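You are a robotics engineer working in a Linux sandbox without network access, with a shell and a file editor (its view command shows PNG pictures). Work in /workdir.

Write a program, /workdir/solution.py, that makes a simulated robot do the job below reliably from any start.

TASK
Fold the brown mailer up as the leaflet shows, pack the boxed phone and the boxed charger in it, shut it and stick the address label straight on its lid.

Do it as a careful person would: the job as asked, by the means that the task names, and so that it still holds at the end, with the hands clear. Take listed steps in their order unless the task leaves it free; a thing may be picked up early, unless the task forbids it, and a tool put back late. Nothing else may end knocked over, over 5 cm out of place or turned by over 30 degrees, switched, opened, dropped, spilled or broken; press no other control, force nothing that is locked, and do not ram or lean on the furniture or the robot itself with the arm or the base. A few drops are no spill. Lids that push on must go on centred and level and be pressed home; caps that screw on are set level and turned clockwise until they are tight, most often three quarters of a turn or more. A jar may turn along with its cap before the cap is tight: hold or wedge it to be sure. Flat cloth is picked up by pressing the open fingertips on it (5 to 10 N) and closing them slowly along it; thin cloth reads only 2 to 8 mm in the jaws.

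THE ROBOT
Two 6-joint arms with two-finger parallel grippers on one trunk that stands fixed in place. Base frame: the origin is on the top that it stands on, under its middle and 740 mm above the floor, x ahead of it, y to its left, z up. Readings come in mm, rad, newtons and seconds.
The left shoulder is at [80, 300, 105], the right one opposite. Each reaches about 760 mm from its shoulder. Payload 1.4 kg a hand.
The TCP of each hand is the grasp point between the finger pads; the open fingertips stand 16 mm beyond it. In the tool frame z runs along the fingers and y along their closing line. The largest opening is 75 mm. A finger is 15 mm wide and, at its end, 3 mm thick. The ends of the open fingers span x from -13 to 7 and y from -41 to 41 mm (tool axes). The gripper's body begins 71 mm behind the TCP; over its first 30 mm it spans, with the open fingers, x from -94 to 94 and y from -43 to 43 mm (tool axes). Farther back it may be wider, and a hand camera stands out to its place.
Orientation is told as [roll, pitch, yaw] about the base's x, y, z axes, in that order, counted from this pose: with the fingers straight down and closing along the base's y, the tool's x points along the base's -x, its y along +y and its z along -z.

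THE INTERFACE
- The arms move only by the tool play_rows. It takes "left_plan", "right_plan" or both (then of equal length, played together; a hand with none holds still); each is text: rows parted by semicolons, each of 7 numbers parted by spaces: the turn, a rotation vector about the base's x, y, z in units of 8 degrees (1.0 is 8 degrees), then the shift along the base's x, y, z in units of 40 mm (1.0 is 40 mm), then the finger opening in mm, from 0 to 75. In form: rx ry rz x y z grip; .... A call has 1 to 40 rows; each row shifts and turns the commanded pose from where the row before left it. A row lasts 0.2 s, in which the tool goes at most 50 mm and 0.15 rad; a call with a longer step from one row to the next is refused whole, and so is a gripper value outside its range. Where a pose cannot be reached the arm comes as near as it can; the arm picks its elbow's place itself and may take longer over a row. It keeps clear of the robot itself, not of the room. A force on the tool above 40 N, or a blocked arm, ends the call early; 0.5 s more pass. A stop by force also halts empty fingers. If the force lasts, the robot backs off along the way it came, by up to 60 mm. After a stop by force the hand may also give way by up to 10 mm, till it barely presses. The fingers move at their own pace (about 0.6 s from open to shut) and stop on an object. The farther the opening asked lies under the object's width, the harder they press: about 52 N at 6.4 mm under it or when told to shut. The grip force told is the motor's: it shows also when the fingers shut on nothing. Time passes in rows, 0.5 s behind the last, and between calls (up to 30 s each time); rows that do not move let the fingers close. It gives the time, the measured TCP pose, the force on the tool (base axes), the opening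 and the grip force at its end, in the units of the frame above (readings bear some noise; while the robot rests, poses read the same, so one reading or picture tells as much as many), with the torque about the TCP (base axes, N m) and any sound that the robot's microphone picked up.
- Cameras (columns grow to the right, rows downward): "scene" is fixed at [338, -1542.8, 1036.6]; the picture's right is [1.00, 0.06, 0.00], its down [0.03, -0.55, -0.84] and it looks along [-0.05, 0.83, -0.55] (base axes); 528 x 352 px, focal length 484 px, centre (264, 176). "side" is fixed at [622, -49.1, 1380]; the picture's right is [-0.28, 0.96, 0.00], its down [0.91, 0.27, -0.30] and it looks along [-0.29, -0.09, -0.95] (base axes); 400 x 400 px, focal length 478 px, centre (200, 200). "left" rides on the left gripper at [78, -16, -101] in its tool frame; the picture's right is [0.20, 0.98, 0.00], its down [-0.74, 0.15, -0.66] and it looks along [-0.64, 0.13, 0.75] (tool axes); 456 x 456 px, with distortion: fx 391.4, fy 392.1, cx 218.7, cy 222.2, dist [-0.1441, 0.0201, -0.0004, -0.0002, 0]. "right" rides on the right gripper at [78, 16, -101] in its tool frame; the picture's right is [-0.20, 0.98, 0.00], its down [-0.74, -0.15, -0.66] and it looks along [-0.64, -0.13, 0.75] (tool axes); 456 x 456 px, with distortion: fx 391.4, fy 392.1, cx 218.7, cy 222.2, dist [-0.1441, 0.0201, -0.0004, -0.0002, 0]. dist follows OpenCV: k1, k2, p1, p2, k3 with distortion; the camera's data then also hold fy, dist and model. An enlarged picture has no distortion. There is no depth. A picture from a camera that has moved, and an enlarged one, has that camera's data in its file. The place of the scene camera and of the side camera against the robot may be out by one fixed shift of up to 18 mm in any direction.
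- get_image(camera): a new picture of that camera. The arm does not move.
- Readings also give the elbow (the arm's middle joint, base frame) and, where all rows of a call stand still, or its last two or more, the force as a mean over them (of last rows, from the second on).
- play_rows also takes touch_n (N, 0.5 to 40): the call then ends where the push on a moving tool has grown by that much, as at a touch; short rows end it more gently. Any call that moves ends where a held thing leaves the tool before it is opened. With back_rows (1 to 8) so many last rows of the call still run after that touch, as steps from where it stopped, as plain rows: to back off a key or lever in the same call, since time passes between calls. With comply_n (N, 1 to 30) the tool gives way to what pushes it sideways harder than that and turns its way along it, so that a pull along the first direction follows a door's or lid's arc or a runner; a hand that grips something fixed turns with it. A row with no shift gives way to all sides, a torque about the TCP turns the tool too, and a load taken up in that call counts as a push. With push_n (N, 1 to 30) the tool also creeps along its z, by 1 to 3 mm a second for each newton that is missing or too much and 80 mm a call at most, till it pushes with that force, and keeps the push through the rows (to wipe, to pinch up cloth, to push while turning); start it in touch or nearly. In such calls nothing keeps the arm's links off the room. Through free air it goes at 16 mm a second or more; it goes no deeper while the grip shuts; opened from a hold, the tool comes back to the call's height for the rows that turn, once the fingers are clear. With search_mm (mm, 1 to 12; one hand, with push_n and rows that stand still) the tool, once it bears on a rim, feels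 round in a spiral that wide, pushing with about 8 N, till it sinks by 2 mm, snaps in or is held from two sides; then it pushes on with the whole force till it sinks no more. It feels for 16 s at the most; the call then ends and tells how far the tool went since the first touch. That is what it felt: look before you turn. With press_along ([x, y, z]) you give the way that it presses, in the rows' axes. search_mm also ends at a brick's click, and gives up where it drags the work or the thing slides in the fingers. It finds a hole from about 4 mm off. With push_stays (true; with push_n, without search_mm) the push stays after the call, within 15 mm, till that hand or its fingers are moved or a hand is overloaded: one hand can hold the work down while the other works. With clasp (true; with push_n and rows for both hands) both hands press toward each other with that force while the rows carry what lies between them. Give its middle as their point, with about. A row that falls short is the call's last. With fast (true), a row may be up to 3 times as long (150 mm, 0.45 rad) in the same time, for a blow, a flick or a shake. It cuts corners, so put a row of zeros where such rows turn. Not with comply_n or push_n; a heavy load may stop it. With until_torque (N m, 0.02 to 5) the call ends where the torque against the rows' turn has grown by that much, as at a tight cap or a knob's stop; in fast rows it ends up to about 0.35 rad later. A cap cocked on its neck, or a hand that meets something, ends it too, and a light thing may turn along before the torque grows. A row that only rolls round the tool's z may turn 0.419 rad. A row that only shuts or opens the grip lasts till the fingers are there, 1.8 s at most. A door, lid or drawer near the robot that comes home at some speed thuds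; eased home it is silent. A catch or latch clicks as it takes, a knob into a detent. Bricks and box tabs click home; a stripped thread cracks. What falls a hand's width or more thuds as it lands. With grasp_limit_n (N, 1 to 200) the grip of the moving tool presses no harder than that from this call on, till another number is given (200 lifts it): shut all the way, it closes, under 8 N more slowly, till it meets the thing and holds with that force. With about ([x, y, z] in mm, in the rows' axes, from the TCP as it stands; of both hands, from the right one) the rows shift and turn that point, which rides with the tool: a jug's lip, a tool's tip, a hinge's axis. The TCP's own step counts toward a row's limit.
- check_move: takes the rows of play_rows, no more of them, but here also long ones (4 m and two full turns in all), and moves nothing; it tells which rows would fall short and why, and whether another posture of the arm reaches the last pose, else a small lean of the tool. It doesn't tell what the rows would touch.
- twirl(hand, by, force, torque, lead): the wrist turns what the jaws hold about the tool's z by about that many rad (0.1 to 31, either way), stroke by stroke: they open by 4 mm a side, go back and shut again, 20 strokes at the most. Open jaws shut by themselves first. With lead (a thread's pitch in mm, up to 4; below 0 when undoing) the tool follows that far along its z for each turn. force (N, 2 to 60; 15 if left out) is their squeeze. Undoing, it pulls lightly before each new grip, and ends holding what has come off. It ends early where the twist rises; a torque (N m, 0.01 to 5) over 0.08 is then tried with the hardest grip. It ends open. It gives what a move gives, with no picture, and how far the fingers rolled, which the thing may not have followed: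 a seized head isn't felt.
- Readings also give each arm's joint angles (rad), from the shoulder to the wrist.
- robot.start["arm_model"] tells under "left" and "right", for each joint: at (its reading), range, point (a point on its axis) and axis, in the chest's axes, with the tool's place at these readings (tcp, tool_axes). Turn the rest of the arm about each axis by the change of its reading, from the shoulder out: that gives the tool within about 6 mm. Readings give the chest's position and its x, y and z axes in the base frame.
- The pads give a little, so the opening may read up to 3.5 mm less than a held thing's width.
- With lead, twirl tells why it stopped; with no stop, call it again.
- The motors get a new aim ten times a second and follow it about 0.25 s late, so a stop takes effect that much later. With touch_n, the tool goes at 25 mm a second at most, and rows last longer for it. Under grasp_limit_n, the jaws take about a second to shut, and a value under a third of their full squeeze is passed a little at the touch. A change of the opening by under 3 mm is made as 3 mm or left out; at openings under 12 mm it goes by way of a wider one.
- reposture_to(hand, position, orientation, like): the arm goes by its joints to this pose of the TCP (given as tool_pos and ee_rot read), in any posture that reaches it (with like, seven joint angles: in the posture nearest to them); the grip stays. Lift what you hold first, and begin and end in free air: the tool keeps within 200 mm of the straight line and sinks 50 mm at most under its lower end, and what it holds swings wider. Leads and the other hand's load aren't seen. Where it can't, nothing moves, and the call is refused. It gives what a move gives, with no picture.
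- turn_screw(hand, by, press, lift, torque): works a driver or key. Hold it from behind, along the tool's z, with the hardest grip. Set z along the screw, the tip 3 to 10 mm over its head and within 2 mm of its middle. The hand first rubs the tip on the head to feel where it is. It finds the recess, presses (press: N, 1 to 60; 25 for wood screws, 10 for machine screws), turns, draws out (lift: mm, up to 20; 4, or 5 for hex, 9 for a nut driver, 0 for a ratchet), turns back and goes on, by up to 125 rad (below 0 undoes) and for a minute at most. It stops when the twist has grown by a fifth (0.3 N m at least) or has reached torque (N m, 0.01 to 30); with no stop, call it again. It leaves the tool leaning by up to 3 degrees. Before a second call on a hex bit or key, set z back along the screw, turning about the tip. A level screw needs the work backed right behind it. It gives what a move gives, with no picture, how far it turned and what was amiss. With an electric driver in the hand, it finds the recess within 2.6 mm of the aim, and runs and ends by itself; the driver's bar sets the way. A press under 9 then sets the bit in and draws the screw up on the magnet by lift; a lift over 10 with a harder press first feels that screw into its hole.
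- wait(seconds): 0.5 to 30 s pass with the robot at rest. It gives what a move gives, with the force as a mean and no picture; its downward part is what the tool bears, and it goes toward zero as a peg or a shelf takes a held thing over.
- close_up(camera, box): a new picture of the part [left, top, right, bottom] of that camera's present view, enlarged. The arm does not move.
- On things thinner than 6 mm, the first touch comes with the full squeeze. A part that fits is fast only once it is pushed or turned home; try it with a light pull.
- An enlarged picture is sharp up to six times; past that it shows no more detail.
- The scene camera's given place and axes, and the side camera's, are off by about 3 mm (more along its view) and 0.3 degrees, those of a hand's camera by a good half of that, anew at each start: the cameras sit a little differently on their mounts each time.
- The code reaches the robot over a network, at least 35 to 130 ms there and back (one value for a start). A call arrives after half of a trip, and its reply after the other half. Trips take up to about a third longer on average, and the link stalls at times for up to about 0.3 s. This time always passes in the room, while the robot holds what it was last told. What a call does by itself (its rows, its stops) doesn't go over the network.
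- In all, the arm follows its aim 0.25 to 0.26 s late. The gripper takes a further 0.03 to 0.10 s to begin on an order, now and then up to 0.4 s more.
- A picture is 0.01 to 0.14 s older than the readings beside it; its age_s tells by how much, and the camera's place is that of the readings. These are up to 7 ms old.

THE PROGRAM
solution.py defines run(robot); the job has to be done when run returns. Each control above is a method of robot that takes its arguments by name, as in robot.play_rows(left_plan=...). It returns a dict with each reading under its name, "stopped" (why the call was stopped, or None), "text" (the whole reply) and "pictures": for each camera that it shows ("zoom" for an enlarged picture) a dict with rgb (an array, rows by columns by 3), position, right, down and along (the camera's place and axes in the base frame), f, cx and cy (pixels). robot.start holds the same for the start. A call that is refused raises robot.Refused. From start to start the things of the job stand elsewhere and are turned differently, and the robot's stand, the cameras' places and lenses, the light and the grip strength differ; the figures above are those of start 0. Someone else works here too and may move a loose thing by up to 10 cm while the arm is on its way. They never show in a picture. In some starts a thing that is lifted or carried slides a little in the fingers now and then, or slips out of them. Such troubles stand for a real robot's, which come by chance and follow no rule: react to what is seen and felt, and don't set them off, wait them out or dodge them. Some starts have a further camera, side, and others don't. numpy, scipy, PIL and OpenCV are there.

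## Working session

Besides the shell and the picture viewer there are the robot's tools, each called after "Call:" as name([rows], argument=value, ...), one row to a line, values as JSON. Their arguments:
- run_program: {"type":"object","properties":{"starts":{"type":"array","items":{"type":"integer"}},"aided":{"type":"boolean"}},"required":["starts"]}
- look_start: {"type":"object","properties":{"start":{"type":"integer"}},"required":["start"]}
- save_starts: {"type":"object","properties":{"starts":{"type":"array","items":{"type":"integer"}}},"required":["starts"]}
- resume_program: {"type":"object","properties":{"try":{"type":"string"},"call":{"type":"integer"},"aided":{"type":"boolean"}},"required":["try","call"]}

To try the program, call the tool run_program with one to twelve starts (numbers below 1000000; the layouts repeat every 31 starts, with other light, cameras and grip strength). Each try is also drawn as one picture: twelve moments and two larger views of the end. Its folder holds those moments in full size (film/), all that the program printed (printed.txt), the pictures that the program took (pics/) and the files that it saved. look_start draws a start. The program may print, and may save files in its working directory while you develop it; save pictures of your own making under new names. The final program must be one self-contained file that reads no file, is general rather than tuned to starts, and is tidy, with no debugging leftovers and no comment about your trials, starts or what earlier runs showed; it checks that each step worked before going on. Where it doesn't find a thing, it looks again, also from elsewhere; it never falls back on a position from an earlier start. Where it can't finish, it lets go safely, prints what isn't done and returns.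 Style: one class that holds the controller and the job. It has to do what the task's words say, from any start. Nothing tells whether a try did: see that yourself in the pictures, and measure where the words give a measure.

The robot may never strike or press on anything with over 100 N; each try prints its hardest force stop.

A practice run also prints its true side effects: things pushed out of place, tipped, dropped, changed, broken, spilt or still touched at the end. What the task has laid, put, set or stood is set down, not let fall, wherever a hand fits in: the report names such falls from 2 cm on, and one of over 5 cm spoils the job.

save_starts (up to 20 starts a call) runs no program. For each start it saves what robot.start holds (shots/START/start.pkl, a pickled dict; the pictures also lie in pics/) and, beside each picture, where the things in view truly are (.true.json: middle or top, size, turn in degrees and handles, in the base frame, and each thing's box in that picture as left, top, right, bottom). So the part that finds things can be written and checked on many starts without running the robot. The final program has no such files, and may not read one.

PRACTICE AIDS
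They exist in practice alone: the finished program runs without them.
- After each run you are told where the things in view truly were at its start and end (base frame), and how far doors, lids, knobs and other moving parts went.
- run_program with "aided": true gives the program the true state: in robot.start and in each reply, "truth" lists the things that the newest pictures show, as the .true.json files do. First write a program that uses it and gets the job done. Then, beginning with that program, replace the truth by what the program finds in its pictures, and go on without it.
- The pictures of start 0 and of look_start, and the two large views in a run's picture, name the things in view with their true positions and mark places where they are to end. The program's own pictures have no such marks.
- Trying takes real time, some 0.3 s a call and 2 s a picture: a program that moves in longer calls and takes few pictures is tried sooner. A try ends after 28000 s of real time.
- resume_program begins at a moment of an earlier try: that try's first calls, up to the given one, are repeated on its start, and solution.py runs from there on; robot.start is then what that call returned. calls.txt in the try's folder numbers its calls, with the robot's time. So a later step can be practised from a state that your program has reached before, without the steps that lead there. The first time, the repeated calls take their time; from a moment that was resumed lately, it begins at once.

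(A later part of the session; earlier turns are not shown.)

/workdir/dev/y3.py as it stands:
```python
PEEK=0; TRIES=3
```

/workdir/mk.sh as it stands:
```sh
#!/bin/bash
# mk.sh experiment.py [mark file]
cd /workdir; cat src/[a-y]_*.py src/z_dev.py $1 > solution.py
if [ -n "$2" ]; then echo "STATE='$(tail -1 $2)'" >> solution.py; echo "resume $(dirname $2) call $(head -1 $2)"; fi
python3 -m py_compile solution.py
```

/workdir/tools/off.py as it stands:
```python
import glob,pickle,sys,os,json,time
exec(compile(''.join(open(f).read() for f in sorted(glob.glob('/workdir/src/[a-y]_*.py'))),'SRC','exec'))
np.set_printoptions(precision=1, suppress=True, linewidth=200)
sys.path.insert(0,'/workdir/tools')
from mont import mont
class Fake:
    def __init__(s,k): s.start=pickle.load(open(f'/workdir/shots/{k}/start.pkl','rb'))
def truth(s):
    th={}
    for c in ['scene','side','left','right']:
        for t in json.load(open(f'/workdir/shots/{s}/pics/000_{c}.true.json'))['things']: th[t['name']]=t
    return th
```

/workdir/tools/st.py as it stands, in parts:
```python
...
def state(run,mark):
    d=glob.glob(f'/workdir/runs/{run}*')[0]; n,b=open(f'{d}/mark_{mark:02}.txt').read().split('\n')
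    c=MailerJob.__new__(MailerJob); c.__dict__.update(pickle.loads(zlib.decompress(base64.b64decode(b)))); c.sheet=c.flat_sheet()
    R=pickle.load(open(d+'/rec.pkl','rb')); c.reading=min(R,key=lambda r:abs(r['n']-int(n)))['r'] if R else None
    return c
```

```bash
cd /workdir; cat src/g_fold.py
```

```text
    # ---------------------------------------------------------------- folding

    def riding(self, name, folds, place, axes, give, **more):
        """A stop that is given in the flat blank's frame and rides with a panel."""
        panel = panel_poses({**self.folds, **folds})[name]
        return stop(apply(panel, place), panel[:3, :3] @ axes, give, folds, **more)

    def bear(self, end, task):
        """Press a leaning wall nearly flat and keep it there, so that it springs back to upright."""
        for _ in range(14):
            force = rotate(inverse(self.box), self.force(task.hand))
            tip = apply(inverse(self.box), self.tip(task.hand)) + GIVE_PER_N * force
            angle = bearing(vec(end * tip[0] - 66.4, tip[2] - CARD / 2))
            if angle > 153 or norm(force) > 34:
                break
            along, across = vec(end * cos(angle), 0, sin(angle)), vec(-end * sin(angle), 0, cos(angle))
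            ahead = min(7, 160 - angle) * across + np.clip(force @ along / 2, -4, 4) * along
            if not self.nudge(task.hand, rotate(self.box, ahead), step=4):
                break
        self.wait(10)

    def front_ways(self):
        """Hook a fingertip under the front wall, where it hangs over the table's edge, and raise it."""
        for side, y in product(SIDES, (-80, -45, 45, 80)):
            def at(place, angle):
                return stop(place, tool_axes(180, 0.3 * angle - 35, side * (45 - 0.1 * angle)), (10, 10, 10),
                            {'front': angle}, point=(6, 0, 16))
            stops = [at(place, 0) for place in ((160, y, 30), (150, y, -15), (116, y, -15))]
            stops += [at(wall_point(1, a, 48, y) - (14 * sin(a), 0, 1.5), a) for a in range(0, 121, 20)]
            stops[-1].then = self.pause(2)
            stops += [at(wall_point(1, 80, 60, y, 12), 68), at(wall_point(1, 70, 85, y, 25), 68)]
            yield way(stops, FRONT, brace((-20, y / 2, 7), (25, 60)), abs(y) / 60, {'front': 62})

    def back_ways(self):
        """Hook a fingertip under the flap, where it hangs over the table's edge, and raise lid and back wall as one.

        A lid that has given way at its own crease stands clear, and the fingertip goes under the wall itself.
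        """
        radius, aside = (224, 57) if self.folds['lid'] < 35 else (44, 82)
        for side, lean in product(SIDES, (0, 15, 30)):
            def at(place, angle):
                return stop(place, pitched_axes(side, lean, -56), (10, 10, 10), {'back': angle})
            y = -side * aside
            stops = [at((-66.4 - radius - out, y, z), 0) for out, z in ((58, 28), (48, -15), (0, -15))]
            stops += [at(wall_point(-1, a, radius, y, 2), a) for a in range(5, 111, 15)]
            stops[-1].then = self.pause(3)
            stops += [at(wall_point(-1, 85, radius, y, 5), 85), at(wall_point(-1, 65, radius + 10, y, 40), 62)]
            yield way(stops, BACK, LID_BRACE, lean / 20, {'back': 62})

    def crease_ways(self, end):
        """Fold a raised wall far over from its outer face."""
        name, radius = WALLS[end], 55 - 5 * end
        for side, lean, y in product(SIDES, (0, 20), (-25, 25)):
            def at(angle, behind, fold=90):
                return stop(wall_point(end, angle, radius, y, behind), pitched_axes(side, lean, 52 * end), (10, 12, 12),
                            {name: min(angle, fold)})
            start = self.folds[name]
            stops = [at(start + 10, 45, start), *[at(angle, -2) for angle in np.linspace(start, 135, 5)]]
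            stops[-1].then, stops[-1].folds[name] = partial(self.bear, end), 120 + 30 * end
            stops += [at(130, 2), at(105, 2), at(80, 2), at(80, 30)]
            touched, hold = (FRONT, brace((-22, y, 7), (8, 30))) if end > 0 else (BACK, LID_BRACE)
            yield way(stops, touched, hold, lean / 20, dict(zip(touched, (92, -38, -38, -28))))

    def ear_ways(self, end, side):
        """Push an ear round from its outer face, far beyond square."""
        name = (WALLS[end] + ' ear', side)
        start = min(0, self.folds[name])

        def at(angle, radius=50, height=None, behind=4, fold=None, **more):
            height = height or np.interp(angle, (60, 130), (16, 24))
            place = apply(panel_poses({WALLS[end]: 90, name: angle})[name],
                          (end * (66.4 + height), side * (104.8 + radius), -behind))
            return stop(place, rolled_axes(20, side * np.interp(fold or angle, (60, 130), (52, 25))), (10, 15, 20), **more)

        stops = [at(start, 60, 70, 32), at(start, behind=28), *map(at, np.linspace(start, 150, 8)[:-1]),
                 at(150, firm=15, then=self.pause(10)), at(125), at(100), at(80, 50, 75, fold=130)]
        yield way(stops, [name], brace((10, -40 * side, 7), (20, 30)), result={name: 90})

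    def side_ways(self, side):
        """Raise a side from beyond the table's edge, and roll its inner wall down with one finger on each wall."""
        walls = [(part, side) for part in ('outer', 'rim', 'inner')]

        def at(x, y, z, roll=54, **more):
            return stop((x, side * y, z), rolled_axes(25, side * roll), (0, 12 + roll / 7, 0), **more)

        def around(inner, outer, **more):
            return astride(*[vec(15, side * y, z) for y, z in (inner, outer)], rolled_axes(25, 0), **more)

        stops = [at(end * x, 94, z) for end in SIDES for x, z in ((54, 82), (52, 53), (28, 51), (26, 82))]
        stops += [at(-42, 265, 30), at(-42, 260, -12), at(-42, 212, -12)]
        stops += [at(min(15, 1.2 * a - 42), 108.2 + 103 * cos(a) - 14 * sin(a) * (a < 60), 1.5 + 103 * sin(a))
                  for a in (10, 30, 50, 70, 88)]
        if self.folds['outer', side] > 25:
            stops = [around((130, 135), (180, 80)), around((100, 115), (150, 60))]
        stops += [around(*pair, firm=15) for pair in (
            ((84, 94), (124, 54)), ((72, 78), (115, 44)), ((69, 62), (112, 40)), ((73, 48), (112, 35)),
            ((80, 34), (112, 28)), ((84, 15), (112, 14)))]
        stops += [at(15, 103, 21, 0, opening=17, firm=1), at(15, 105.5, 29, 0, opening=8, firm=1),
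                  at(15, 105, 34, 0, opening=24, firm=1, then=self.latch), at(15, 105, 95, 0, opening=30)]
        yield way(stops, walls + [('front ear', side), ('back ear', side)], brace((10, -40 * side, 7), (20, 30)),
                  result=dict(zip(walls, (90, 81, 99))))

    def roll(self, side, task):
        self.follow(task)
        self.packed += [side] * ('click' in self.heard)

    def latch(self, task):
        """Stroke the double wall downward in a light grip until its tabs click."""
        start = self.aim[task.hand]
        for squeeze in (4, 2, 10):
            if 'click' in self.heard:
                break
            self.move(task.hand, grip=0, rest=6, grasp_limit_n=squeeze)
            self.nudge(task.hand, (0, 0, -18), step=2)
            self.move(task.hand, grip=20)
            self.move(task.hand, start, step=6)
        self.move(task.hand, grip=30, grasp_limit_n=200)

    def flap_ways(self):
        """Pinch the flap from its end and turn it far over."""
        start, lid = self.folds['flap'], self.folds['lid']
        for side, slant in product(SIDES, (65, 50)):
            axes = axes_along(vec(cos(slant), -side * sin(slant), 0), vec(sin(slant), side * cos(slant), 0))

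            def at(angle, opening=0, back=0, then=None):
                return self.riding('flap', {'flap': angle, 'lid': lid - angle / 10},
                                   (-273, 45 * side, 1.5) - back * axes[:, 2], axes,
                                   (10, 15, 10) if back else (0, 5, 0), opening=opening, then=then)
            stops = [at(start, 36, 70), at(start, 36), *map(at, np.linspace(start, 122, 8)[:-1]),
                     at(122, then=self.pause(10)), at(105), at(88), at(70), at(70, 30), at(70, 30, 62)]
            yield way(stops, ['flap', 'lid'], brace((20, -55 * side, 7), (10, 15)), (65 - slant) / 15, {'flap': 70})

    def wing_ways(self, side):
        """Push a wing round with one finger, and nip it nearly flat against the lid with the other behind the lid."""
        name = ('wing', side)
        for camera, slant in product(SIDES, (80, 62)):
            axes = axes_along(vec(cos(slant), -side * sin(slant), 0), camera * vec(sin(slant), side * cos(slant), 0))

            def at(out, height, opening=60, tilt=8, sway=0, **more):
                place = (np.interp(out, (-20, 20), (-195, -168)), side * (96.4 + out), height - opening / 2)
                return self.riding('lid', {'lid': self.folds['lid'] + sway}, place, rotation((side * tilt, 0, 0)) @ axes,
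                                   (6, 8, 0), opening=opening, **more)

            stops = [at(85, -22), at(40, -18), at(35, 14, sway=8, firm=12), at(24, 27, sway=8, firm=12), at(10, 37, sway=4)]
            if self.folds[name] > 45:
                stops = [at(70, 36)]
            stops += [at(-12, 37), at(-32, 28, 40, 4), at(-36, 6, 12, 0, firm=1, then=self.pause(4)),
                      at(-36, 68, 75, 6), at(25, 68, 75, 12), at(55, 68, 75, 16)]
            yield way(stops, [name, 'lid'], brace((-20, 0, 7), (20, 40)), (80 - slant) / 18, {name: 92})

    def shut_ways(self):
        """Curl the flap in between the open fingers and press the lid down, with the other hand behind the mailer.

        A lid that stands open is creased first. The fingertip then bears on the root of the flap and toward the
        lid's crease, which holds the mailer down.
        """
        start, flap = 90 - self.folds['lid'], self.folds['flap']
        for side, lean in product(SIDES, (0, 14, 28)):
            def over(rise, above=2, short=7, then=None):
                axes = pitched_axes(side, lean, np.interp(rise, (20, 110), (10, -20)))
                return stop(flap_point(rise, flap, 14, above, short), axes, (15, 15, 15), {'lid': 90 - rise}, then=then)

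            def around(rise, curl=120, above=0, slope=None, opening=None, **more):
                first = lid_point(rise, 32, 1.5 + above)
                span = flap_point(rise, curl, 36) - first
                if slope is not None:
                    span = (opening or norm(span)) * vec(cos(slope), 0, sin(slope))
                return astride(first, first + span, pitched_axes(side, lean, 0), folds={'lid': 90 - rise}, **more)

            crease = [over(start, 30, 0), *map(over, np.linspace(start, 12, 8)[:-1]), over(12, then=self.pause(6)),
                      over(26), over(40), over(52, 25)] * (start > 65)
            rest = 51 if crease else start
            stops = [*crease, around(rest, above=25, slope=rest - 48, opening=75)]
            stops += [around(rise, curl, firm=25) for rise, curl in ((38, flap), (37, 92), (34, 120), (26, 120), (19, 120))]
            stops += [around(17, slope=-15, firm=1), around(10, slope=5, firm=25),
                      around(1, slope=5, firm=25, then=lambda task: self.press(task.hand, 8, 6)),
                      around(1, above=40, slope=5)]
            hold = brace((-70, 0, 36), (0, 40), pitched_axes(*grid(SIDES, (0, 20, 35), [-35]).T), 0, ['back'], len(crease))
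            yield way(stops, ['front', *LID], hold, lean / 12, {'lid': 39} if crease else {'lid': 90, 'flap': 90},
                      until=len(crease) or None)
```

```bash
cd /workdir; cat src/h_job.py src/z_dev.py; cat lg.sh stp.sh; ls tools runs | tail -80
```

```text
    # ---------------------------------------------------------------- packing and labelling

    def best_grasp(self, name, hand, grasps, opening, offsets):
        """Which of some grasps on a thing suits a hand best, also when shifted by each offset, and its cost.

        The earlier grasps are preferred.
        """
        poses = self.things[name] @ shift([(0, 0, 0), *offsets])[:, None] @ grasps
        costs = self.trouble(hand, poses, np.array(self.room_blocks([name])), opening, margin=4).max(0)
        costs += np.arange(len(grasps)) / 4
        return grasps[costs.argmin()], costs.min()

    def pack_ways(self, name):
        """Set a boxed thing across the mailer's floor, or on the phone."""
        base, width = CARD + SIZES['phone'][2] * (name != 'phone'), SIZES[name][1]
        for hand, lean in product(HANDS, (0, -10, 10, -20, 20, 30)):
            along, end = grid((10, 0, 20, -10), SIDES).T
            grasps = tip_pose(tool_axes(90 - 90 * end, lean), vec(along * end, 0, 5))
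            grasp, cost = self.best_grasp(name, hand, grasps, 75, [(0, 0, 55)])
            along = abs(apply(grasp, TIP)[0]) * np.sign(apply(grasp, TIP)[0] * grasp[0, 0])
            for side in SIDES[:2 * (cost < GOOD)]:
                def at(height, give, opening=width - 6, then=None):
                    return stop((5, side * (along + 5), height), tool_axes(90 * side, lean), give,
                                opening=opening, then=then)
                stops = [at(95, (10, 12, 0)), at(62, (4, 6, 0)), at(base + 8, (0, 0, 0), then=partial(self.set_down, name)),
                         at(base + 28, (2, 3, 0), width + 12), at(80, (10, 12, 0), width + 12)]
                yield way(stops, cost=cost + abs(lean) / 14, hands=[hand], grasp=grasp)

    def pick_up(self, name, task):
        """Take a boxed thing by its long sides, and return whether it is held."""
        hand, grasp, width = task.hand, task.way.grasp, SIZES[name][1]
        for _ in range(3):
            goal = self.things[name] @ grasp
            above = raised(backed(goal, 25), 25)
            self.make_room(hand, [above])
            self.travel(hand, above, 75)
            self.look_at(name, hand)
            if norm((self.things[name] @ grasp - goal)[:3, 3]) < 12:
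                break
        goal = self.things[name] @ grasp
        if self.move(hand, backed(goal, 25), goal, step=8) and self.strain(hand, goal, 8, within=1.5):
            self.move(hand, grip=width - 6, rest=2)
        held = abs(self.opening(hand) - width + 1) < 4
        self.move(hand, backed(goal, 25), raised(above, 10), grip=None if held else 75, step=8)
        if held:
            ends = np.outer(np.linspace(-0.5, 0.5, 5), (SIZES[name][0] - width / 2, 0, 0)) + (0, 0, 9)
            self.load[hand] = vec(*apply(inverse(grasp), ends).T, width / 2)
            del self.things[name]
        return held

    def set_down(self, name, task):
        self.move(task.hand, rest=3, push_n=3, press_along=[0, 0, -1])
        if abs(self.opening(task.hand) - SIZES[name][1] + 1) < 4:
            self.packed.append(name)
        self.move(task.hand, grip=SIZES[name][1] + 12)
        self.load[task.hand] = self.load[task.hand][:0]

    def pack(self, name, task):
        if self.pick_up(name, task):
            self.follow(task)

    def label_ways(self):
        """Lay the label on the lid from the end that the fingers hold; the other hand sticks it down."""
        for hand, side, slant in product(HANDS, SIDES, (0, 20)):
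            def grasp(tilt, height):
                axes = rotation((0, 0, -side * slant)) @ axes_along(vec(0, side * cos(tilt), -sin(tilt)), (-1, 0, 0))
                return tip_pose(axes, vec(36, -16 * side, height), (0, 0, 16))

            grasps = np.array([grasp(tilt, 73) for tilt in range(25, 50, 5)])
            taken, cost = self.best_grasp('label', hand, grasps, 26, [(25, -25 * side, 5), PEEL[-1]])
            for tilt, yaw in product((28, 40), (0, 180)[:2 * (cost < 2 * GOOD)]):
                frame = flat_pose(0, LABEL_ASIDE, yaw) @ shift((0, 0, 66))

                def at(x, y, z, give=(0, 0, 0), **more):
                    target = frame @ shift((x, -side * y, z)) @ grasp(tilt, 6)
                    return stop(apply(target, TIP), target[:3, :3], give, **more)

                hang = 46 * sin(tilt)
                stops = [at(0, 0, 75, (15, 15, 15)), at(0, 0, hang + 8, firm=8), at(0, 0, hang - 8, firm=8),
                         at(0, 2, 0, firm=8, then=self.stick), at(0, 2, 5, opening=12, firm=1),
                         at(24, 32, 11, opening=12, firm=1), at(24, 32, 35, (10, 10, 10), opening=12)]
                hold = brace(apply(frame, (-18, 8 * side, 4)), (6, 6), force=5, skip=['lid'], start=3)
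                yield way(stops, ['lid'], hold, cost + tilt / 14 - 2 + slant / 20, hands=[hand], grasp=taken)

    def stick(self, task):
        self.set_hold(task)
        self.packed.append('label')
        self.load[task.hand] = self.load[task.hand][:0]

    def label(self, task):
        """Pinch the label where it overhangs the feeder, peel it off, and lay it on."""
        hand, grasp = task.hand, task.way.grasp
        aside = shift(vec(25, np.copysign(25, grasp[1, 3]), 5)) @ grasp
        self.make_room(hand, [self.things['label'] @ aside])
        self.travel(hand, self.things['label'] @ aside, 30)
        self.look_at('label', hand)
        frame = self.things.pop('label')
        self.move(hand, frame @ grasp, step=6)
        self.strain(hand, frame @ grasp, 8, within=1)
        self.move(hand, grip=0, rest=2)
        self.move(hand, *frame @ shift(PEEL) @ grasp, step=4)
        self.load[hand] = vec(*apply(inverse(grasp), [(-20, 0, 70), (15, 0, 70)]).T, 38)
        self.follow(task)

    def rub_ways(self):
        """Press the label down from end to end."""
        for camera, lean in product(range(0, 360, 90), (0, 20)):
            stops = [stop((x, LABEL_ASIDE, z), tool_axes(camera, lean), (0, 10, 25), opening=30 * (camera % 180 == 0))
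                     for x in range(-36, 37, 18) for z in (76, 59, 76)]
            stops[-1].then = lambda task: self.packed.append('rubbed')
            yield way([stop(stops[0].place + (0, 0, 30), stops[0].axes, (10, 10, 25)), *stops], ['lid'],
                      cost=lean / 10 + camera % 180 / 45)

    # ---------------------------------------------------------------- the job

    def stages(self):
        """The steps in their order; those of one stage are best done with the mailer in one place."""
        def step(name, ways, done, run=self.follow, weight=5):
            return Record(name=name, ways=lambda: list(ways()), done=done, run=run, weight=weight)

        def fold(name, ways, hinge, least, weight=5):
            return step(name, ways, lambda: self.folds[hinge] > least, weight=weight)

        yield [fold('raise the front wall', self.front_ways, 'front', 50)]
        yield [fold('raise the back wall', self.back_ways, 'back', 45),
               *[fold(f'crease the {WALLS[end]} wall', partial(self.crease_ways, end), WALLS[end], 81, 3 + 2 * end)
                 for end in (-1, 1)]]
        boxes, costs, _ = self.carries()
        for side in sorted(SIDES, key=lambda side: min(costs + self.outlook([*self.side_ways(side)], boxes, 9))):
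            yield [*[fold('fold an ear in', partial(self.ear_ways, end, side), (WALLS[end] + ' ear', side), 75)
                     for end in SIDES],
                   step('roll a side wall in', partial(self.side_ways, side), partial(self.packed.count, side),
                        partial(self.roll, side), 9)]
        yield [fold('fold the flap', self.flap_ways, 'flap', 55),
               *[fold('fold a wing', partial(self.wing_ways, side), ('wing', side), 80) for side in SIDES]]
        yield [*[step(f'pack the {name}', partial(self.pack_ways, name), partial(self.packed.count, name),
                      partial(self.pack, name), 9) for name in ('phone', 'charger')],
               fold('shut the lid', self.shut_ways, 'lid', 82, 12),
               step('stick the label on', self.label_ways, partial(self.packed.count, 'label'), self.label, 20),
               step('press the label down', self.rub_ways, partial(self.packed.count, 'rubbed'), weight=0)]

    def carry_out(self, step, later):
        """Do a step until it is seen to be done, moving the mailer first where that helps."""
        tries, moves = 0, 0
        while not step.done():
            require(tries < 4, 'it failed four times')
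            ways = step.ways()
            task = self.best_task(ways, self.box, 5)
            cost = task.cost + np.sum(self.prospect(later, self.box[None], 5))
            bring = cost > GOOD * (1 + moves) and moves < 5 and self.find_place(ways, later, min(cost, 2 * HOPELESS))
            if bring:
                moves += 1
                bring()
                continue
            require(task.cost < HOPELESS, 'the arms find no way to do it')
            tries += 1
            self.heard = ''
            step.run(task)
            self.look()

    def work(self):
        self.survey()
        for stage in self.stages():
            for k, step in enumerate(stage):
                self.carry_out(step, [later for later in stage[k + 1:] if not later.done()])

import pickle, base64, traceback, zlib, time
np.set_printoptions(precision=1, suppress=True, linewidth=200)
SKIP=('left_','right_','time','chest','right joints','left joints','hardest press','stops so far')
NAMES={'front wall':'front','back wall':'back','lid':'lid','tuck flap':'flap'}
for w,s_ in(('left',-1),('right',1)):
    NAMES.update({w+' front ear':('front ear',s_),w+' back ear':('back ear',s_),w+' outer wall':('outer',s_),w+' wall top':('rim',s_),w+' inner wall':('inner',s_)})
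TN={'phone':'boxed phone','charger':'boxed charger','label':'address label','feeder':'label feeder'}
def short(k): return k if isinstance(k,str) else ''.join(w[0] for w in k[0].split())+'+-'[k[1]<0]
def true_state(truth,near):
    m=truth['brown mailer']; y=yaw_of(near); F={}
    for k,t in truth.items():
        if 'now' in t: F[NAMES.get(k) or (('wing',-1 if 'left' in k else 1) if 'left' in k or 'right' in k else 'flap')]=t['now'] or 0.
    return flat_pose(m['centre'][0],m['centre'][1],y+wrap(m['yaw']-90-y,180)),F
def xyy(M): return np.r_[M[:2,3],yaw_of(M)]
class Proxy:
    def __init__(s,robot,dev): s.r,s.d=robot,dev; s.start=robot.start; s.Refused=robot.Refused
    def __getattr__(s,name):
        def call(**k):
            r=getattr(s.r,name)(**k); s.d.n+=1; s.d.note(r); return r
        return call
class Dev(MailerJob):
    def __init__(s,robot):
        s.f=open('log.txt','w'); s.rec=[]; s.n=0; s.truth={}; s.shown=0; s.dry='dry' in vars(type(robot)); robot=Proxy(robot,s)
        if 'STATE' in globals():
            s.__dict__.update(pickle.loads(zlib.decompress(base64.b64decode(STATE)))); s.robot=robot; s.reading=robot.start; s.sheet=s.flat_sheet()
        else: MailerJob.__init__(s,robot)
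        s.note(robot.start)
    def log(s,*a): print(*a,file=s.f,flush=True)
    def at(s): return f"#{s.n} {s.reading['time']:.0f}s"
    def note(s,r):
        for t in r.get('truth',[]) or []: s.truth[t['name'].replace('brown mailer ','')]=dict(t,at=s.n)
    def take(s,r):
        MailerJob.take(s,r)
        extra=[l for l in r['text'].split('\n') if not l.startswith(SKIP) and 'changed by as much' not in l and l.strip()]
        key=re.sub(r'[-\d.]+','',' '.join(extra)); same=key==getattr(s,'key',''); s.key=key
        if extra and not same: s.log('   >>',s.at(),' | '.join(extra).replace(', approached as far as the arm can','').replace('; the commanded pose is now the measured one','').replace(' (the readings are from after the stop)','')[:200])
    def state(s,tag='',hands=HANDS):
        for h in hands:
            R=s.box[:3,:3].T
            s.log(f"{s.at()} {tag} {h[0]} tip{apply(inverse(s.box),s.tip(h))} lag{R@s.lag(h)} F{R@s.force(h)} w{s.opening(h)}")
    def view(s,cam,p):
        s.rec.append(dict(cam=cam,pic=dict(p,rgb=cv2.imencode('.png',p['rgb'][:,:,::-1])[1]),n=s.n,r={k:v for k,v in s.reading.items() if k not in('pictures','text','truth','arm_model')},truth=dict(s.truth),box=s.box,folds=dict(s.folds),things=dict(s.things),edge=s.edge,err=dict(s.errors),wall=s.wall))
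        return MailerJob.view(s,cam,p)
    def angles(s,tag=''):
        if 'brown mailer' not in s.truth: return s.log(f'  E{s.at()}',tag,xyy(s.box),' '.join(f'{short(k)}={v:.0f}' for k,v in s.folds.items() if abs(v)>3))
        B,F=true_state(s.truth,s.box); d=xyy(s.box)-xyy(B); d[2]=wrap(d[2])
        old=getattr(s,'F1',{}); s.F1=dict(F); s.F0=dict(F)
        s.log(f'  T{s.at()}',tag,xyy(B).round(),*['err',d.round()]*bool(norm(d)>2.5),*['TILT',s.truth['brown mailer']['tilt']]*bool(s.truth['brown mailer']['tilt']),' '.join(f"{short(k)}={F[k]:.0f}"+(f'({s.folds[k]-F[k]:+.0f})' if abs(s.folds[k]-F[k])>4.5 else '') for k in HINGES if k in F and max(abs(F[k]-old.get(k,0)),abs(s.folds[k]-F[k])-2)>2.5))
    def misses(s):
        out=[]
        for n,F in s.things.items():
            T=s.truth.get(TN.get(n))
            if T and n!='feeder': out.append(f"{n} {np.r_[F[:2,3]-T['centre'][:2],wrap(yaw_of(F)-T['yaw']+90*(n=='label'),180)]}")
        return ' '.join(out)
    def mark(s,name):
        s.wait(0.5)
        st={k:v for k,v in s.__dict__.items() if k not in('robot','f','rec','reading','shown','sheet','dry')}
        st['cameras']={k:dict(v,rgb=np.zeros(v['rgb'].shape,np.uint8)) for k,v in s.cameras.items()}
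        open(f'mark_{name}.txt','w').write(f'{s.n}\n'+base64.b64encode(zlib.compress(pickle.dumps(st))).decode())
    def sync(s,things=()):
        s.box,F=true_state(s.truth,s.box); s.folds.update(F)
        for n in things:
            x=s.truth.get(TN[n])
            if x: s.things[n]=flat_pose(*x['centre'][:2],x['yaw']-90*(n=='label')+90*(n!='label' and x['size'][1]>x['size'][0]))
            if n=='label': s.things['feeder']=s.things['label']@shift((-LABEL_ON_FEEDER,0,0))
    def survey(s):
        if s.box is not None: return
        MailerJob.survey(s); s.angles('survey'); s.log('  edge',round(s.edge),'wall',round(s.wall),s.misses())
        if CHEAT: s.sync(LOOKS)
    def look(s):
        MailerJob.look(s); s.angles()
        if CHEAT: s.sync()
    def look_at(s,name,hand):
        MailerJob.look_at(s,name,hand); s.log('  at',s.misses())
        if CHEAT: s.sync([name])
    def carry(s,grips,boxes):
        s.log(s.at(),'carry',*[f'{h[0]}{apply(g,TIP).round()}' for h,g in grips.items()],'to',xyy(boxes[-1]).round()); return MailerJob.carry(s,grips,boxes)
    def peek(s,tag,hand):
        s.zoom('side',s.mailer_points()[::6]) if getattr(s,'where','')!='label' else [s.zoom(k,s.tip(hand)[None],90) for k in ('side','scene')]; R=s.box[:3,:3].T
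        s.log(f"   {s.at()} {tag} {hand[0]}{apply(inverse(s.box),s.tip(hand)).round()} lag{(R@s.lag(hand)).round()} F{(R@s.force(hand)).round()} w{s.opening(hand):.0f}",s.changes())
    def changes(s):
        if 'brown mailer' not in s.truth: return ''
        B,F=true_state(s.truth,s.box); old=getattr(s,'F0',{}); d=xyy(inverse(s.box)@B); out=[f'box{d.round()}']*bool(norm(d)>2.5)+[f'{short(k)}={v:.0f}' for k,v in F.items() if abs(v-old.get(k,0))>1.5]
        s.F0={**old,**{k:v for k,v in F.items() if abs(v-old.get(k,0))>1.5}}
        if getattr(s,'where','')=='label': t=s.truth['address label']; out.append(f"L{apply(inverse(B),t['centre']).round()} {wrap(t['yaw']-90-yaw_of(B),180):.0f} t{t['tilt']}")
        return ' '.join(out+['TILT']*bool(s.truth['brown mailer']['tilt']))
    def set_hold(s,task):
        MailerJob.set_hold(s,task); h=OTHER[task.hand]; d=rotate(inverse(s.box),s.tip(h)-apply(task.hold,TIP))
        if norm(d[:2])>3.5: s.peek(f'hold skid {d.round()}',h)
    def bear(s,*a):
        s.loud=PEEK>1; MailerJob.bear(s,*a); s.loud=False
    def label(s,task):
        s.loud=PEEK>1; s.where='label'; MailerJob.label(s,task); s.peek('label',task.hand); s.where=''
    def latch(s,task):
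        s.loud=PEEK>1; MailerJob.latch(s,task); s.loud=False
    def move(s,hand,*a,**k):
        r=MailerJob.move(s,hand,*a,**k)
        if getattr(s,'loud',0): s.peek('mv',hand)
        return r
    def follow(s,task):
        s.tries+=1; s.loud=False
        if s.tries>TRIES: raise KeyboardInterrupt
        H=task.hold; s.log(s.at(),'do',task.hand[0],f'cost {task.cost:.1f}/{task.way.cost:.1f}',*([] if H is None else ['hold',apply(inverse(task.box)@H,TIP).round(),'z',(inverse(task.box)@H)[:3,2]]))
        for k,at in enumerate(task.way.stops):
            if (at.firm or at.then or s.k in ALL) and (PEEK or s.k in ALL):
                def then(task,old=at.then,k=k):
                    if old: old(task)
                    s.peek(f's{k}',task.hand)
                task.way.stops[k]=Record(**dict(vars(at),then=then))
        MailerJob.follow(s,task)
    def carry_out(s,step,later):
        if step.done(): return
        s.mark(f'{getattr(s,"k",0)+1:02}'); s.k=getattr(s,'k',0)+1; s.log(f'== {s.k}',step.name,s.at())
        if s.k>LAST: raise KeyboardInterrupt
        s.tries=0; MailerJob.carry_out(s,step,later)
CHEAT=True; PEEK=False; TRIES=9; LAST=99; ALL=()
def exp(c): c.work()
def tb():
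    import sys; e=sys.exc_info(); return 'EXC '+repr(e[1])[:200]+' '+'>'.join(f'{f.name}:{f.lineno}' for f in traceback.extract_tb(e[2])[1:])
def run(robot):
    c=Dev(robot); t=time.time()
    try: exp(c)
    except BaseException: c.log(tb())
    finally: c.log('end',c.at(),f'real {time.time()-t:.0f} cpu {time.process_time():.0f}'); pickle.dump(c.rec,open('rec.pkl','wb'))
#!/bin/bash
# lg.sh run-prefix [grep pattern]
for d in /workdir/runs/$1*; do echo "--- $(basename $d)"; cut -c1-${W:-170} $d/log.txt | sed 's/\. / /g; s/\.\]/]/g; s/  */ /g; s/\[ /[/g' | grep -E "${2:-.}"; done
#!/bin/bash
# stp.sh RUN_start step... : the log of these steps
d=$1; shift; for k in "$@"; do awk -v k="$k" '/^== /{p=($2==k)} p' /workdir/runs/$d/log.txt | cut -c1-${W:-150} | sed 's/\. / /g; s/\.\]/]/g; s/  */ /g; s/\[ /[/g' | grep -v "^EXC\|^end"; done
043_start13
044_start13
045_start13
046_start13
047_start13
048_start13
049_start13
050_start13
051_start13
052_start13
053_start13
054_start13
055_start13
056_start13
057_start13
058_start13
059_start13
060_start0
060_start1
060_start13
060_start15
060_start19
060_start21
060_start24
060_start27
060_start28
060_start3
060_start6
060_start7
061_start15
062_start1
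062_start15
062_start21
062_start22
062_start28
062_start6
063_start15
064_start0
064_start1
064_start5
065_start0
065_start1
065_start2
065_start5
066_start1
066_start2
066_start28
066_start3
067_start2
068_start2
069_start2
070_start2
071_start2
072_start2
073_start6
074_start6
075_start2
076_start2
077_start2
078_start0
078_start1
078_start3
078_start4
078_start6
078_start7
078_start8
078_start9

tools:
cal.py
dry.py
ed.py
mont.py
off.py
pk.py
probe.py
sim.py
st.py
sub.py
sum.py
```

```bash
cd /workdir; cat tools/sim.py tools/st.py tools/pk.py tools/sum.py tools/ed.py; ./mk.sh dev/y3.py; ./stp.sh 078_start0 16 ; ./stp.sh 078_start3 16; ./stp.sh 078_start7 16; ./stp.sh 078_start6 16
```

```text
# planning-only simulation: python3 tools/sim.py K...
exec(open('/workdir/tools/off.py').read())
WALL={0:632,4:728,6:780,13:636,19:540,21:648,30:572,7:480}
def xyy(M): return np.r_[M[:2,3],yaw_of(M)].round()
class Sim(MailerJob):
    def __init__(s,k):
        super().__init__(Fake(k)); t=truth(k); m=t['brown mailer']; s.k=k; s.out=[]
        s.box=flat_pose(*m['centre'][:2],wrap(m['yaw']-90,180)); s.edge={6:365,15:365,13:398}.get(k,410); s.wall=WALL.get(k,436)
        for n,q,d in(('phone','boxed phone',0),('charger','boxed charger',0),('label','address label',90)):
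            x=t[q]; s.things[n]=flat_pose(*x['centre'][:2],x['yaw']-d+90*(n!='label' and x['size'][1]>x['size'][0]))
        s.things['feeder']=s.things['label']@shift((-LABEL_ON_FEEDER,0,0))
    def survey(s): pass
    def look(s): pass
    def carry(s,grips,boxes): s.box=boxes[-1]; s.out.append(f'C{"".join(h[0] for h in grips)}{xyy(s.box)}'); return True
    def follow(s,task):
        if s.name.endswith('down'): s.packed.append('rubbed')
        s.folds.update(task.way.result); s.out.append(f'{s.name}:{task.hand[0]}{task.cost:.0f}'); s.last=task
    def roll(s,side,task): s.follow(task); s.packed.append(side)
    def pack(s,name,task): s.follow(task); s.packed.append(name); del s.things[name]
    def label(s,task): s.follow(task); s.packed.append('label')
    def carry_out(s,step,later):
        s.name=''.join(w[:4] for w in step.name.split() if w not in('the','a','an','in','on','wall'))[-8:]; MailerJob.carry_out(s,step,later)
if __name__=='__main__':
  for k in map(int,sys.argv[1:]):
    c=Sim(k); t=time.time()
    try: c.work()
    except RuntimeError as e: c.out.append(f'!!{c.name} {e}')
    print(k,f'{time.time()-t:.0f}s',' '.join(c.out).replace('.','').replace('[ ','[').replace('  ',' ').replace('  ',' '),flush=True)
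# state(RUN, mark) -> controller offline
exec(open('/workdir/tools/off.py').read())
import zlib,base64
def state(run,mark):
    d=glob.glob(f'/workdir/runs/{run}*')[0]; n,b=open(f'{d}/mark_{mark:02}.txt').read().split('\n')
    c=MailerJob.__new__(MailerJob); c.__dict__.update(pickle.loads(zlib.decompress(base64.b64decode(b)))); c.sheet=c.flat_sheet()
    R=pickle.load(open(d+'/rec.pkl','rb')); c.reading=min(R,key=lambda r:abs(r['n']-int(n)))['r'] if R else None
    return c
# pk.py RUN n1 n2 ... : montage of the recorded views at these calls
import sys,pickle,glob,cv2
sys.path.insert(0,'/workdir/tools'); from mont import mont
d=glob.glob('/workdir/runs/'+sys.argv[1]+'*')[0]; R=pickle.load(open(d+'/rec.pkl','rb')); ims=[];L=[]
for n in sys.argv[2:]:
    r=min(R,key=lambda r:abs(r['n']-int(n))); ims.append(cv2.imdecode(r['pic']['rgb'],1)); L.append(f"{r['n']} {r['cam']}")
ims=[cv2.resize(i,None,fx=420/i.shape[0],fy=420/i.shape[0],interpolation=cv2.INTER_AREA) for i in ims]
mont(ims,'/workdir/view/a.png',min(3,len(ims)),1.0,L)
# sum.py RUN [-v]: one line per run; steps that needed no retry are abbreviated
import sys,glob,re
for d in sorted(glob.glob('/workdir/runs/'+sys.argv[1]+'*')):
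    L=open(d+'/log.txt').read(); parts=re.split(r'^== ',L,flags=re.M); out=[]
    for p in parts[1:]:
        h=p.split('\n')[0].split(); n=len(re.findall(r's do [lr]',p)); c=len(re.findall(r's carry',p))
        name=''.join(w[:2] for w in h[1:-2] if w not in('the','a','an','in','on','wall'))
        cost=max([float(x) for x in re.findall(r'cost ([\d.]+)',p)]+[0])
        out.append(f"{h[0]}{name}"+'c'*c+(f'x{n}' if n!=1 else '')+(f'${cost:.0f}' if cost>9 else '')+'!'*len(re.findall(r'>>.*(?:stopped|out of reach|blocked|thud)',p)))
    print(d.split('_')[-1],' '.join(o for o in out if not re.fullmatch(r'\d+(rafr|raba|crba|crfr|foea|rosi|fofl|fowi|paph|pach|stla|prlado)c?',o)),'|',*[l[:110] for l in L.split('\n') if l.startswith(('EXC','end','NOT'))])
def ed(path,*pairs):
    p='/workdir/src/'+path; s=open(p).read()
    for a,b in zip(pairs[::2],pairs[1::2]):
        if isinstance(a,tuple):
            i=s.index(a[0]); j=s.index(a[1],i) if a[1] else len(s); s=s[:i]+b+s[j:]
        else:
            assert s.count(a)>=1,(path,a); s=s.replace(a,b)
    open(p,'w').write(s)
== 16 shut the lid #527 1176s
#527 1176s do r cost 4.6/1.2 hold [-70 0 36] z [0.6 0 -0.8]
 T#535 1207s [314 39 -30] err [9 -5 0] lid=22(+17) flap=67
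#535 1207s do r cost 4.3/1.2 hold [-70 0 36] z [0.6 0 -0.8]
 T#543 1238s [305 45 -31] err [9 -6 1] lid=25(+14)
#543 1238s do r cost 4.3/1.2 hold [-70 -0 36] z [0.6 -0 -0.8]
 T#551 1268s [292 52 -30] err [13 -7 -1] lid=32(+7) flap=71
== 16 shut the lid #457 1056s
#457 1056s do l cost 4.6/1.2 hold [-70 -0 36] z [0.6 -0 -0.8]
 T#467 1088s [313 -68 24] err [9 7 -1] lid=22(+18)
#467 1088s do l cost 4.5/1.2 hold [-70 -0 36] z [0.6 -0 -0.8]
 T#475 1114s [309 -70 25] err [4 2 -1] lid=23(+16)
#475 1114s do l cost 4.4/1.2 hold [-70 -0 36] z [0.6 -0 -0.8]
 T#484 1142s [304 -72 25] err [5 2 0] lid=24(+15)
== 16 shut the lid #437 1011s
#437 1011s do r cost 4.9/1.2 hold [-70 0 36] z [0.6 -0 -0.8]
 T#445 1039s [351 -62 -32] lid=17(+22) flap=67
#445 1039s do r cost 4.6/1.2 hold [-70 0 36] z [0.6 0 -0.8]
 T#454 1062s [343 -57 -32] err [8 -5 0] lid=35 flap=71
#454 1062s do r cost 4.6/1.2 hold [-70 0 36] z [0.6 0 -0.8]
 T#474 1102s [340 -54 -32] err [3 -3 0] lid=91 flap=88
== 16 shut the lid #449 1047s
#449 1047s do l cost 4.6/1.2 hold [-70 -0 36] z [0.6 0 -0.8]
 T#458 1075s [306 -48 30] err [10 9 -3] lid=28(+11) flap=71(-5)
#458 1075s do l cost 4.1/1.2 hold [-70 0 36] z [0.6 -0 -0.8]
 T#480 1118s [303 -51 30] err [3 3 0] lid=91 flap=88
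```

```bash
cd /workdir; (OMP_NUM_THREADS=1 nohup python3 tools/sim.py 2 3 8 14 15 18 25 > view/sim1.txt 2>&1 &); echo "PEEK=0; TRIES=1; ALL=(16,)
def exp(c):
    c.packed+=[1,-1]; c.work()" > dev/y4.py; ./mk.sh dev/y4.py runs/078_start3/mark_16.txt; python3 - <<'E'
exec(open('/workdir/tools/st.py').read())
c=state('078_start3',16); print(c.packed,c.k,{k:round(v) for k,v in c.folds.items()})
E
```

```text
resume runs/078_start3 call 457
['phone', 'charger'] 15 {'front': 90, 'back': 90, 'lid': -32, 'flap': 66, ('front ear', 1): 90, ('back ear', 1): 90, ('wing', 1): 96, ('outer', 1): 90, ('rim', 1): 81, ('inner', 1): 98, ('front ear', -1): 90, ('back ear', -1): 90, ('wing', -1): 95, ('outer', -1): 90, ('rim', -1): 81, ('inner', -1): 98}
```

Call:
resume_program(try="078_start3", call=457, aided=true)

```text
start 3: the program ran to its end; ended at 1098 s after 30 calls; force stops 4, the hardest at 42 N; side effects: none; picture: runs/079_start3/film.png
truly, at the start (base frame, mm): brown mailer middle [270.0, -182.0, 2.0], turned 117.0 degrees; boxed phone middle [313.0, -671.0, 9.0], turned 99.0 degrees; brown mailer inside top [266.0, -184.0, 3.0], turned 117.0 degrees; boxed charger middle [131.0, -635.0, 10.0], turned -149.0 degrees; address label middle [192.0, 113.0, 75.0], turned 70.0 degrees; brown mailer left front ear middle [417.0, -258.0, 2.0], turned to -0.0 degrees (shut 90.0, open 0.0); brown mailer left wall top middle [349.0, -338.0, 2.0], turned to 0.0 degrees (shut 90.0, open 0.0); brown mailer left outer wall middle [333.0, -307.0, 2.0], turned to 0.0 degrees (shut 90.0, open 0.0); brown mailer left inner wall middle [365.0, -369.0, 2.0], turned to 0.0 degrees (shut 90.0, open 0.0); brown mailer left back ear middle [245.0, -346.0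, 2.0], turned to 0.0 degrees (shut 90.0, open 0.0); brown mailer front wall middle [357.0, -138.0, 2.0], turned to 0.0 degrees (shut 90.0, open 0.0); brown mailer back wall middle [182.0, -226.0, 2.0], turned to -0.0 degrees (shut 90.0, open 0.0); brown mailer left lid wing middle [150.0, -378.0, 2.0], turned to 0.0 degrees (shut 90.0, open 0.0); label feeder middle [156.0, 126.0, 38.0], turned 70.0 degrees; brown mailer right front ear middle [295.0, -18.0, 2.0], turned to -0.0 degrees (shut 90.0, open 0.0); brown mailer lid middle [97.0, -270.0, 2.0], turned to 0.0 degrees (shut 90.0, open 0.0)
truly, at the end (base frame, mm): brown mailer middle [317.0, -69.0, 2.0], turned 117.0 degrees; boxed phone middle [323.0, -68.0, 12.0], turned -63.0 degrees; brown mailer inside top [314.0, -71.0, 3.0], turned 117.0 degrees; boxed charger middle [322.0, -62.0, 31.0], turned 116.0 degrees; address label middle [192.0, 113.0, 75.0], turned 70.0 degrees; brown mailer right front ear middle [302.0, 41.0, 32.0], turned to 89.6 degrees (shut 90.0, open 0.0); brown mailer right lid wing middle [274.0, 15.0, 92.0], turned to 95.9 degrees (shut 90.0, open 0.0); brown mailer right wall top middle [270.0, 25.0, 65.0], turned to 81.0 degrees (shut 90.0, open 0.0); brown mailer right outer wall middle [268.0, 28.0, 33.0], turned to 89.6 degrees (shut 90.0, open 0.0); label feeder middle [156.0, 126.0, 38.0], turned 70.0 degrees; brown mailer right inner wall middle [272.0, 22.0, 35.0], turned to 98.3 degrees (shut 90.0, open 0.0); brown mailer tuck flap middle [367.0, -44.0, 138.0], turned to 71.1 degrees (shut 90.0, open 0.0); brown mailer right back ear middle [238.0, 9.0, 31.0], turned to 89.6 degrees (shut 90.0, open 0.0); brown mailer front wall middle [376.0, -39.0, 33.0], turned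 to 90.3 degrees (shut 90.0, open 0.0); brown mailer lid middle [302.0, -77.0, 108.0], turned to 47.0 degrees (shut 90.0, open 0.0); brown mailer back wall middle [258.0, -99.0, 33.0], turned to 90.9 degrees (shut 90.0, open 0.0)
truly, parts that move: brown mailer left front ear turns from 90 (shut) to 0 (open) degrees: -0 at the start, -20.8 to 148.3 on the way, 89.6 at the end; brown mailer left wall top turns from 90 (shut) to 0 (open) degrees: 0 at the start, -0.2 to 98.9 on the way, 81.2 at the end; brown mailer left outer wall turns from 90 (shut) to 0 (open) degrees: 0 at the start, 0 to 90.4 on the way, 89.6 at the end; brown mailer left inner wall turns from 90 (shut) to 0 (open) degrees: 0 at the start, -0.2 to 111 on the way, 98.1 at the end; brown mailer left back ear turns from 90 (shut) to 0 (open) degrees: 0 at the start, -73.7 to 146.1 on the way, 89.6 at the end; brown mailer front wall turns from 90 (shut) to 0 (open) degrees: 0 at the start, 0 to 143.4 on the way, 90.3 at the end; brown mailer back wall turns from 90 (shut) to 0 (open) degrees: -0 at the start, -0.6 to 159.7 on the way, 90.9 at the end; brown mailer left lid wing turns from 90 (shut) to 0 (open) degrees: 0 at the start, 0 to 165.6 on the way, 95 at the end
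```

```bash
cd /workdir; ./lg.sh 079; cat view/sim1.txt
```

```text
--- 079_start3
== 16 shut the lid #458 1060s
#458 1060s do l cost 2.4/1.2 hold [-70 -0 36] z [0.6 -0 -0.8]
 #461 1068s s1 l[-130 1 182] lag[6 -1 -0] F[-3 1 7] w0 box[5 -1 0] lid=-35 flap=74
 #463 1069s s2 l[-95 -1 193] lag[4 1 0] F[-5 -1 7] w0 box[19 -2 0] back=91 lid=-24
 #465 1071s s3 l[-55 -1 200] lag[0 1 -5] F[-3 -1 11] w0 box[19 -2 0] lid=-6 flap=78
 #467 1073s s4 l[-12 -1 194] lag[-8 1 -8] F[1 6 7] w0 box[19 -2 0] lid=14
 #469 1074s s5 l[26 -1 175] lag[-15 1 -6] F[1 6 4] w0 box[19 -2 0] lid=33
 #471 1076s s6 l[41 -1 147] lag[-5 1 -2] F[-1 6 -1] w0 box[3 -4 2] lid=51 flap=75
 #473 1078s s7 l[59 -0 115] lag[-5 0 -1] F[-1 6 0] w0 box[1 -5 2] lid=65
 #476 1086s s8 l[69 0 81] lag[-5 -0 -1] F[0 2 1] w0 box[0 -4 2] lid=77
 #478 1088s s9 l[59 -0 109] lag[-3 0 2] F[3 -5 2] w0 box[-5 -5 3] lid=64
 #480 1089s s10 l[43 -1 139] lag[-2 1 -0] F[3 -5 3] w0 box[-8 -5 4] lid=51
 #482 1091s s11 l[29 1 179] lag[0 -1 2] F[-1 5 -3] w0 box[-8 -5 4] lid=47 flap=71
 T#487 1098s [317 -69 27] err [5 8 -4] lid=47(-8) flap=71(-5)
EXC KeyboardInterrupt() exp:1719>work:1591>carry_out:1707>carry_out:1584>follow:1694
end #487 1098s real 54 cpu 7
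2 59s Cl[386 -198 29] raisfron:l1 Cr[341 -18 99] raisback:r2 creaback:r1 Cr[326 -108 149] creafron:r1 foldear:l1 foldear:l2 rollside:l1 Cr[311 -18 -151] foldear:r1 foldear:r3 Cr[326 -78 -161] rollside:r1 foldflap:l0 Cr[326 -108 159] foldwing:r2 foldwing:l2 Cr[326 -108 9] packphon:r0 packchar:r0 shutlid:l4 shutlid:l4 sticlabe:r0 labedown:r0
3 48s Cr[375 -152 27] raisfron:l1 Cr[330 -32 107] raisback:r2 creaback:r1 Cr[330 -152 137] creafron:r2 foldear:l1 Cr[300 -62 147] foldear:l2 rollside:l1 Cr[315 -32 -153] foldear:r1 foldear:r3 rollside:r7 foldflap:l1 Cr[255 -302 -3] Cr[255 -332 -3] Cr[255 -302 -3] Cr[255 -332 -3] Cr[255 -302 -3] !!foldwing the arms find no way to do it
8 46s Cl[359 -211 -25] raisfron:r4 Cr[329 -211 -105] raisback:l2 creaback:l1 creafron:r5 Cr[314 -211 -155] Cr[314 -61 155] foldear:l1 foldear:l2 rollside:l1 Cl[314 179 -155] foldear:r1 foldear:r3 rollside:r7 Cl[329 149 175] foldflap:r0 foldwing:r1 Cl[329 59 -175] foldwing:l4 Cr[329 -91 15] packphon:r0 packchar:r0 shutlid:l3 shutlid:l3 sticlabe:r0 labedown:r0
14 63s Clr[313 -173 -14] raisfron:r3 Cr[313 -173 -104] raisback:l1 creaback:l1 creafron:r1 Cr[328 -113 -154] foldear:r1 foldear:r3 rollside:r1 Cr[298 -23 146] foldear:l1 foldear:l3 Cr[313 -233 156] rollside:l1 Cr[298 -233 -174] foldflap:l0 Cr[328 -113 156] foldwing:r2 Cr[388 -83 6] foldwing:r3 Cr[328 -53 -34] packphon:r0 packchar:r0 shutlid:r2 shutlid:r2 sticlabe:r0 labedown:r0
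15 39s Cr[268 -184 -10] raisfron:r2 Cr[283 -184 -110] raisback:l1 creaback:l1 creafron:r3 Cr[298 -304 20] foldear:l0 foldear:l2 Cr[283 -154 -160] rollside:r1 Cr[283 -274 160] foldear:l0 foldear:l2 rollside:l1 Cr[268 -154 -150] foldflap:l0 Cr[253 -334 0] Cr[253 -364 0] Cr[298 -124 150] foldwing:r4 Cr[298 -34 20] foldwing:r2 packphon:r0 packchar:r0 shutlid:l3 shutlid:l3 sticlabe:r0 labedown:l0
18 49s Cr[350 -160 20] raisfron:l1 Cr[335 -160 -100] raisback:l1 creaback:l1 creafron:r1 Cr[335 -130 -160] foldear:r1 foldear:r2 rollside:r1 Cr[320 -220 160] foldear:l0 foldear:l3 rollside:l1 Cr[320 -220 -170] foldflap:l0 Cr[335 -100 160] foldwing:r2 foldwing:l2 Cr[320 -100 10] packphon:r0 packchar:r0 shutlid:l4 shutlid:l4 sticlabe:r0 labedown:r0
25 55s Cr[310 -202 -18] raisfron:r3 Cr[340 -172 -98] raisback:l1 creaback:l1 creafron:r3 Cr[325 -142 -158] foldear:r1 foldear:r2 rollside:r1 Cr[325 -232 162] foldear:l0 foldear:l2 rollside:l1 Cr[295 -202 -178] foldflap:l0 Cr[325 -112 152] foldwing:r2 Cr[385 -112 2] foldwing:r4 Cr[325 -52 -28] packphon:r0 packchar:r0 shutlid:r3 shutlid:r3 sticlabe:r0 labedown:r0
```

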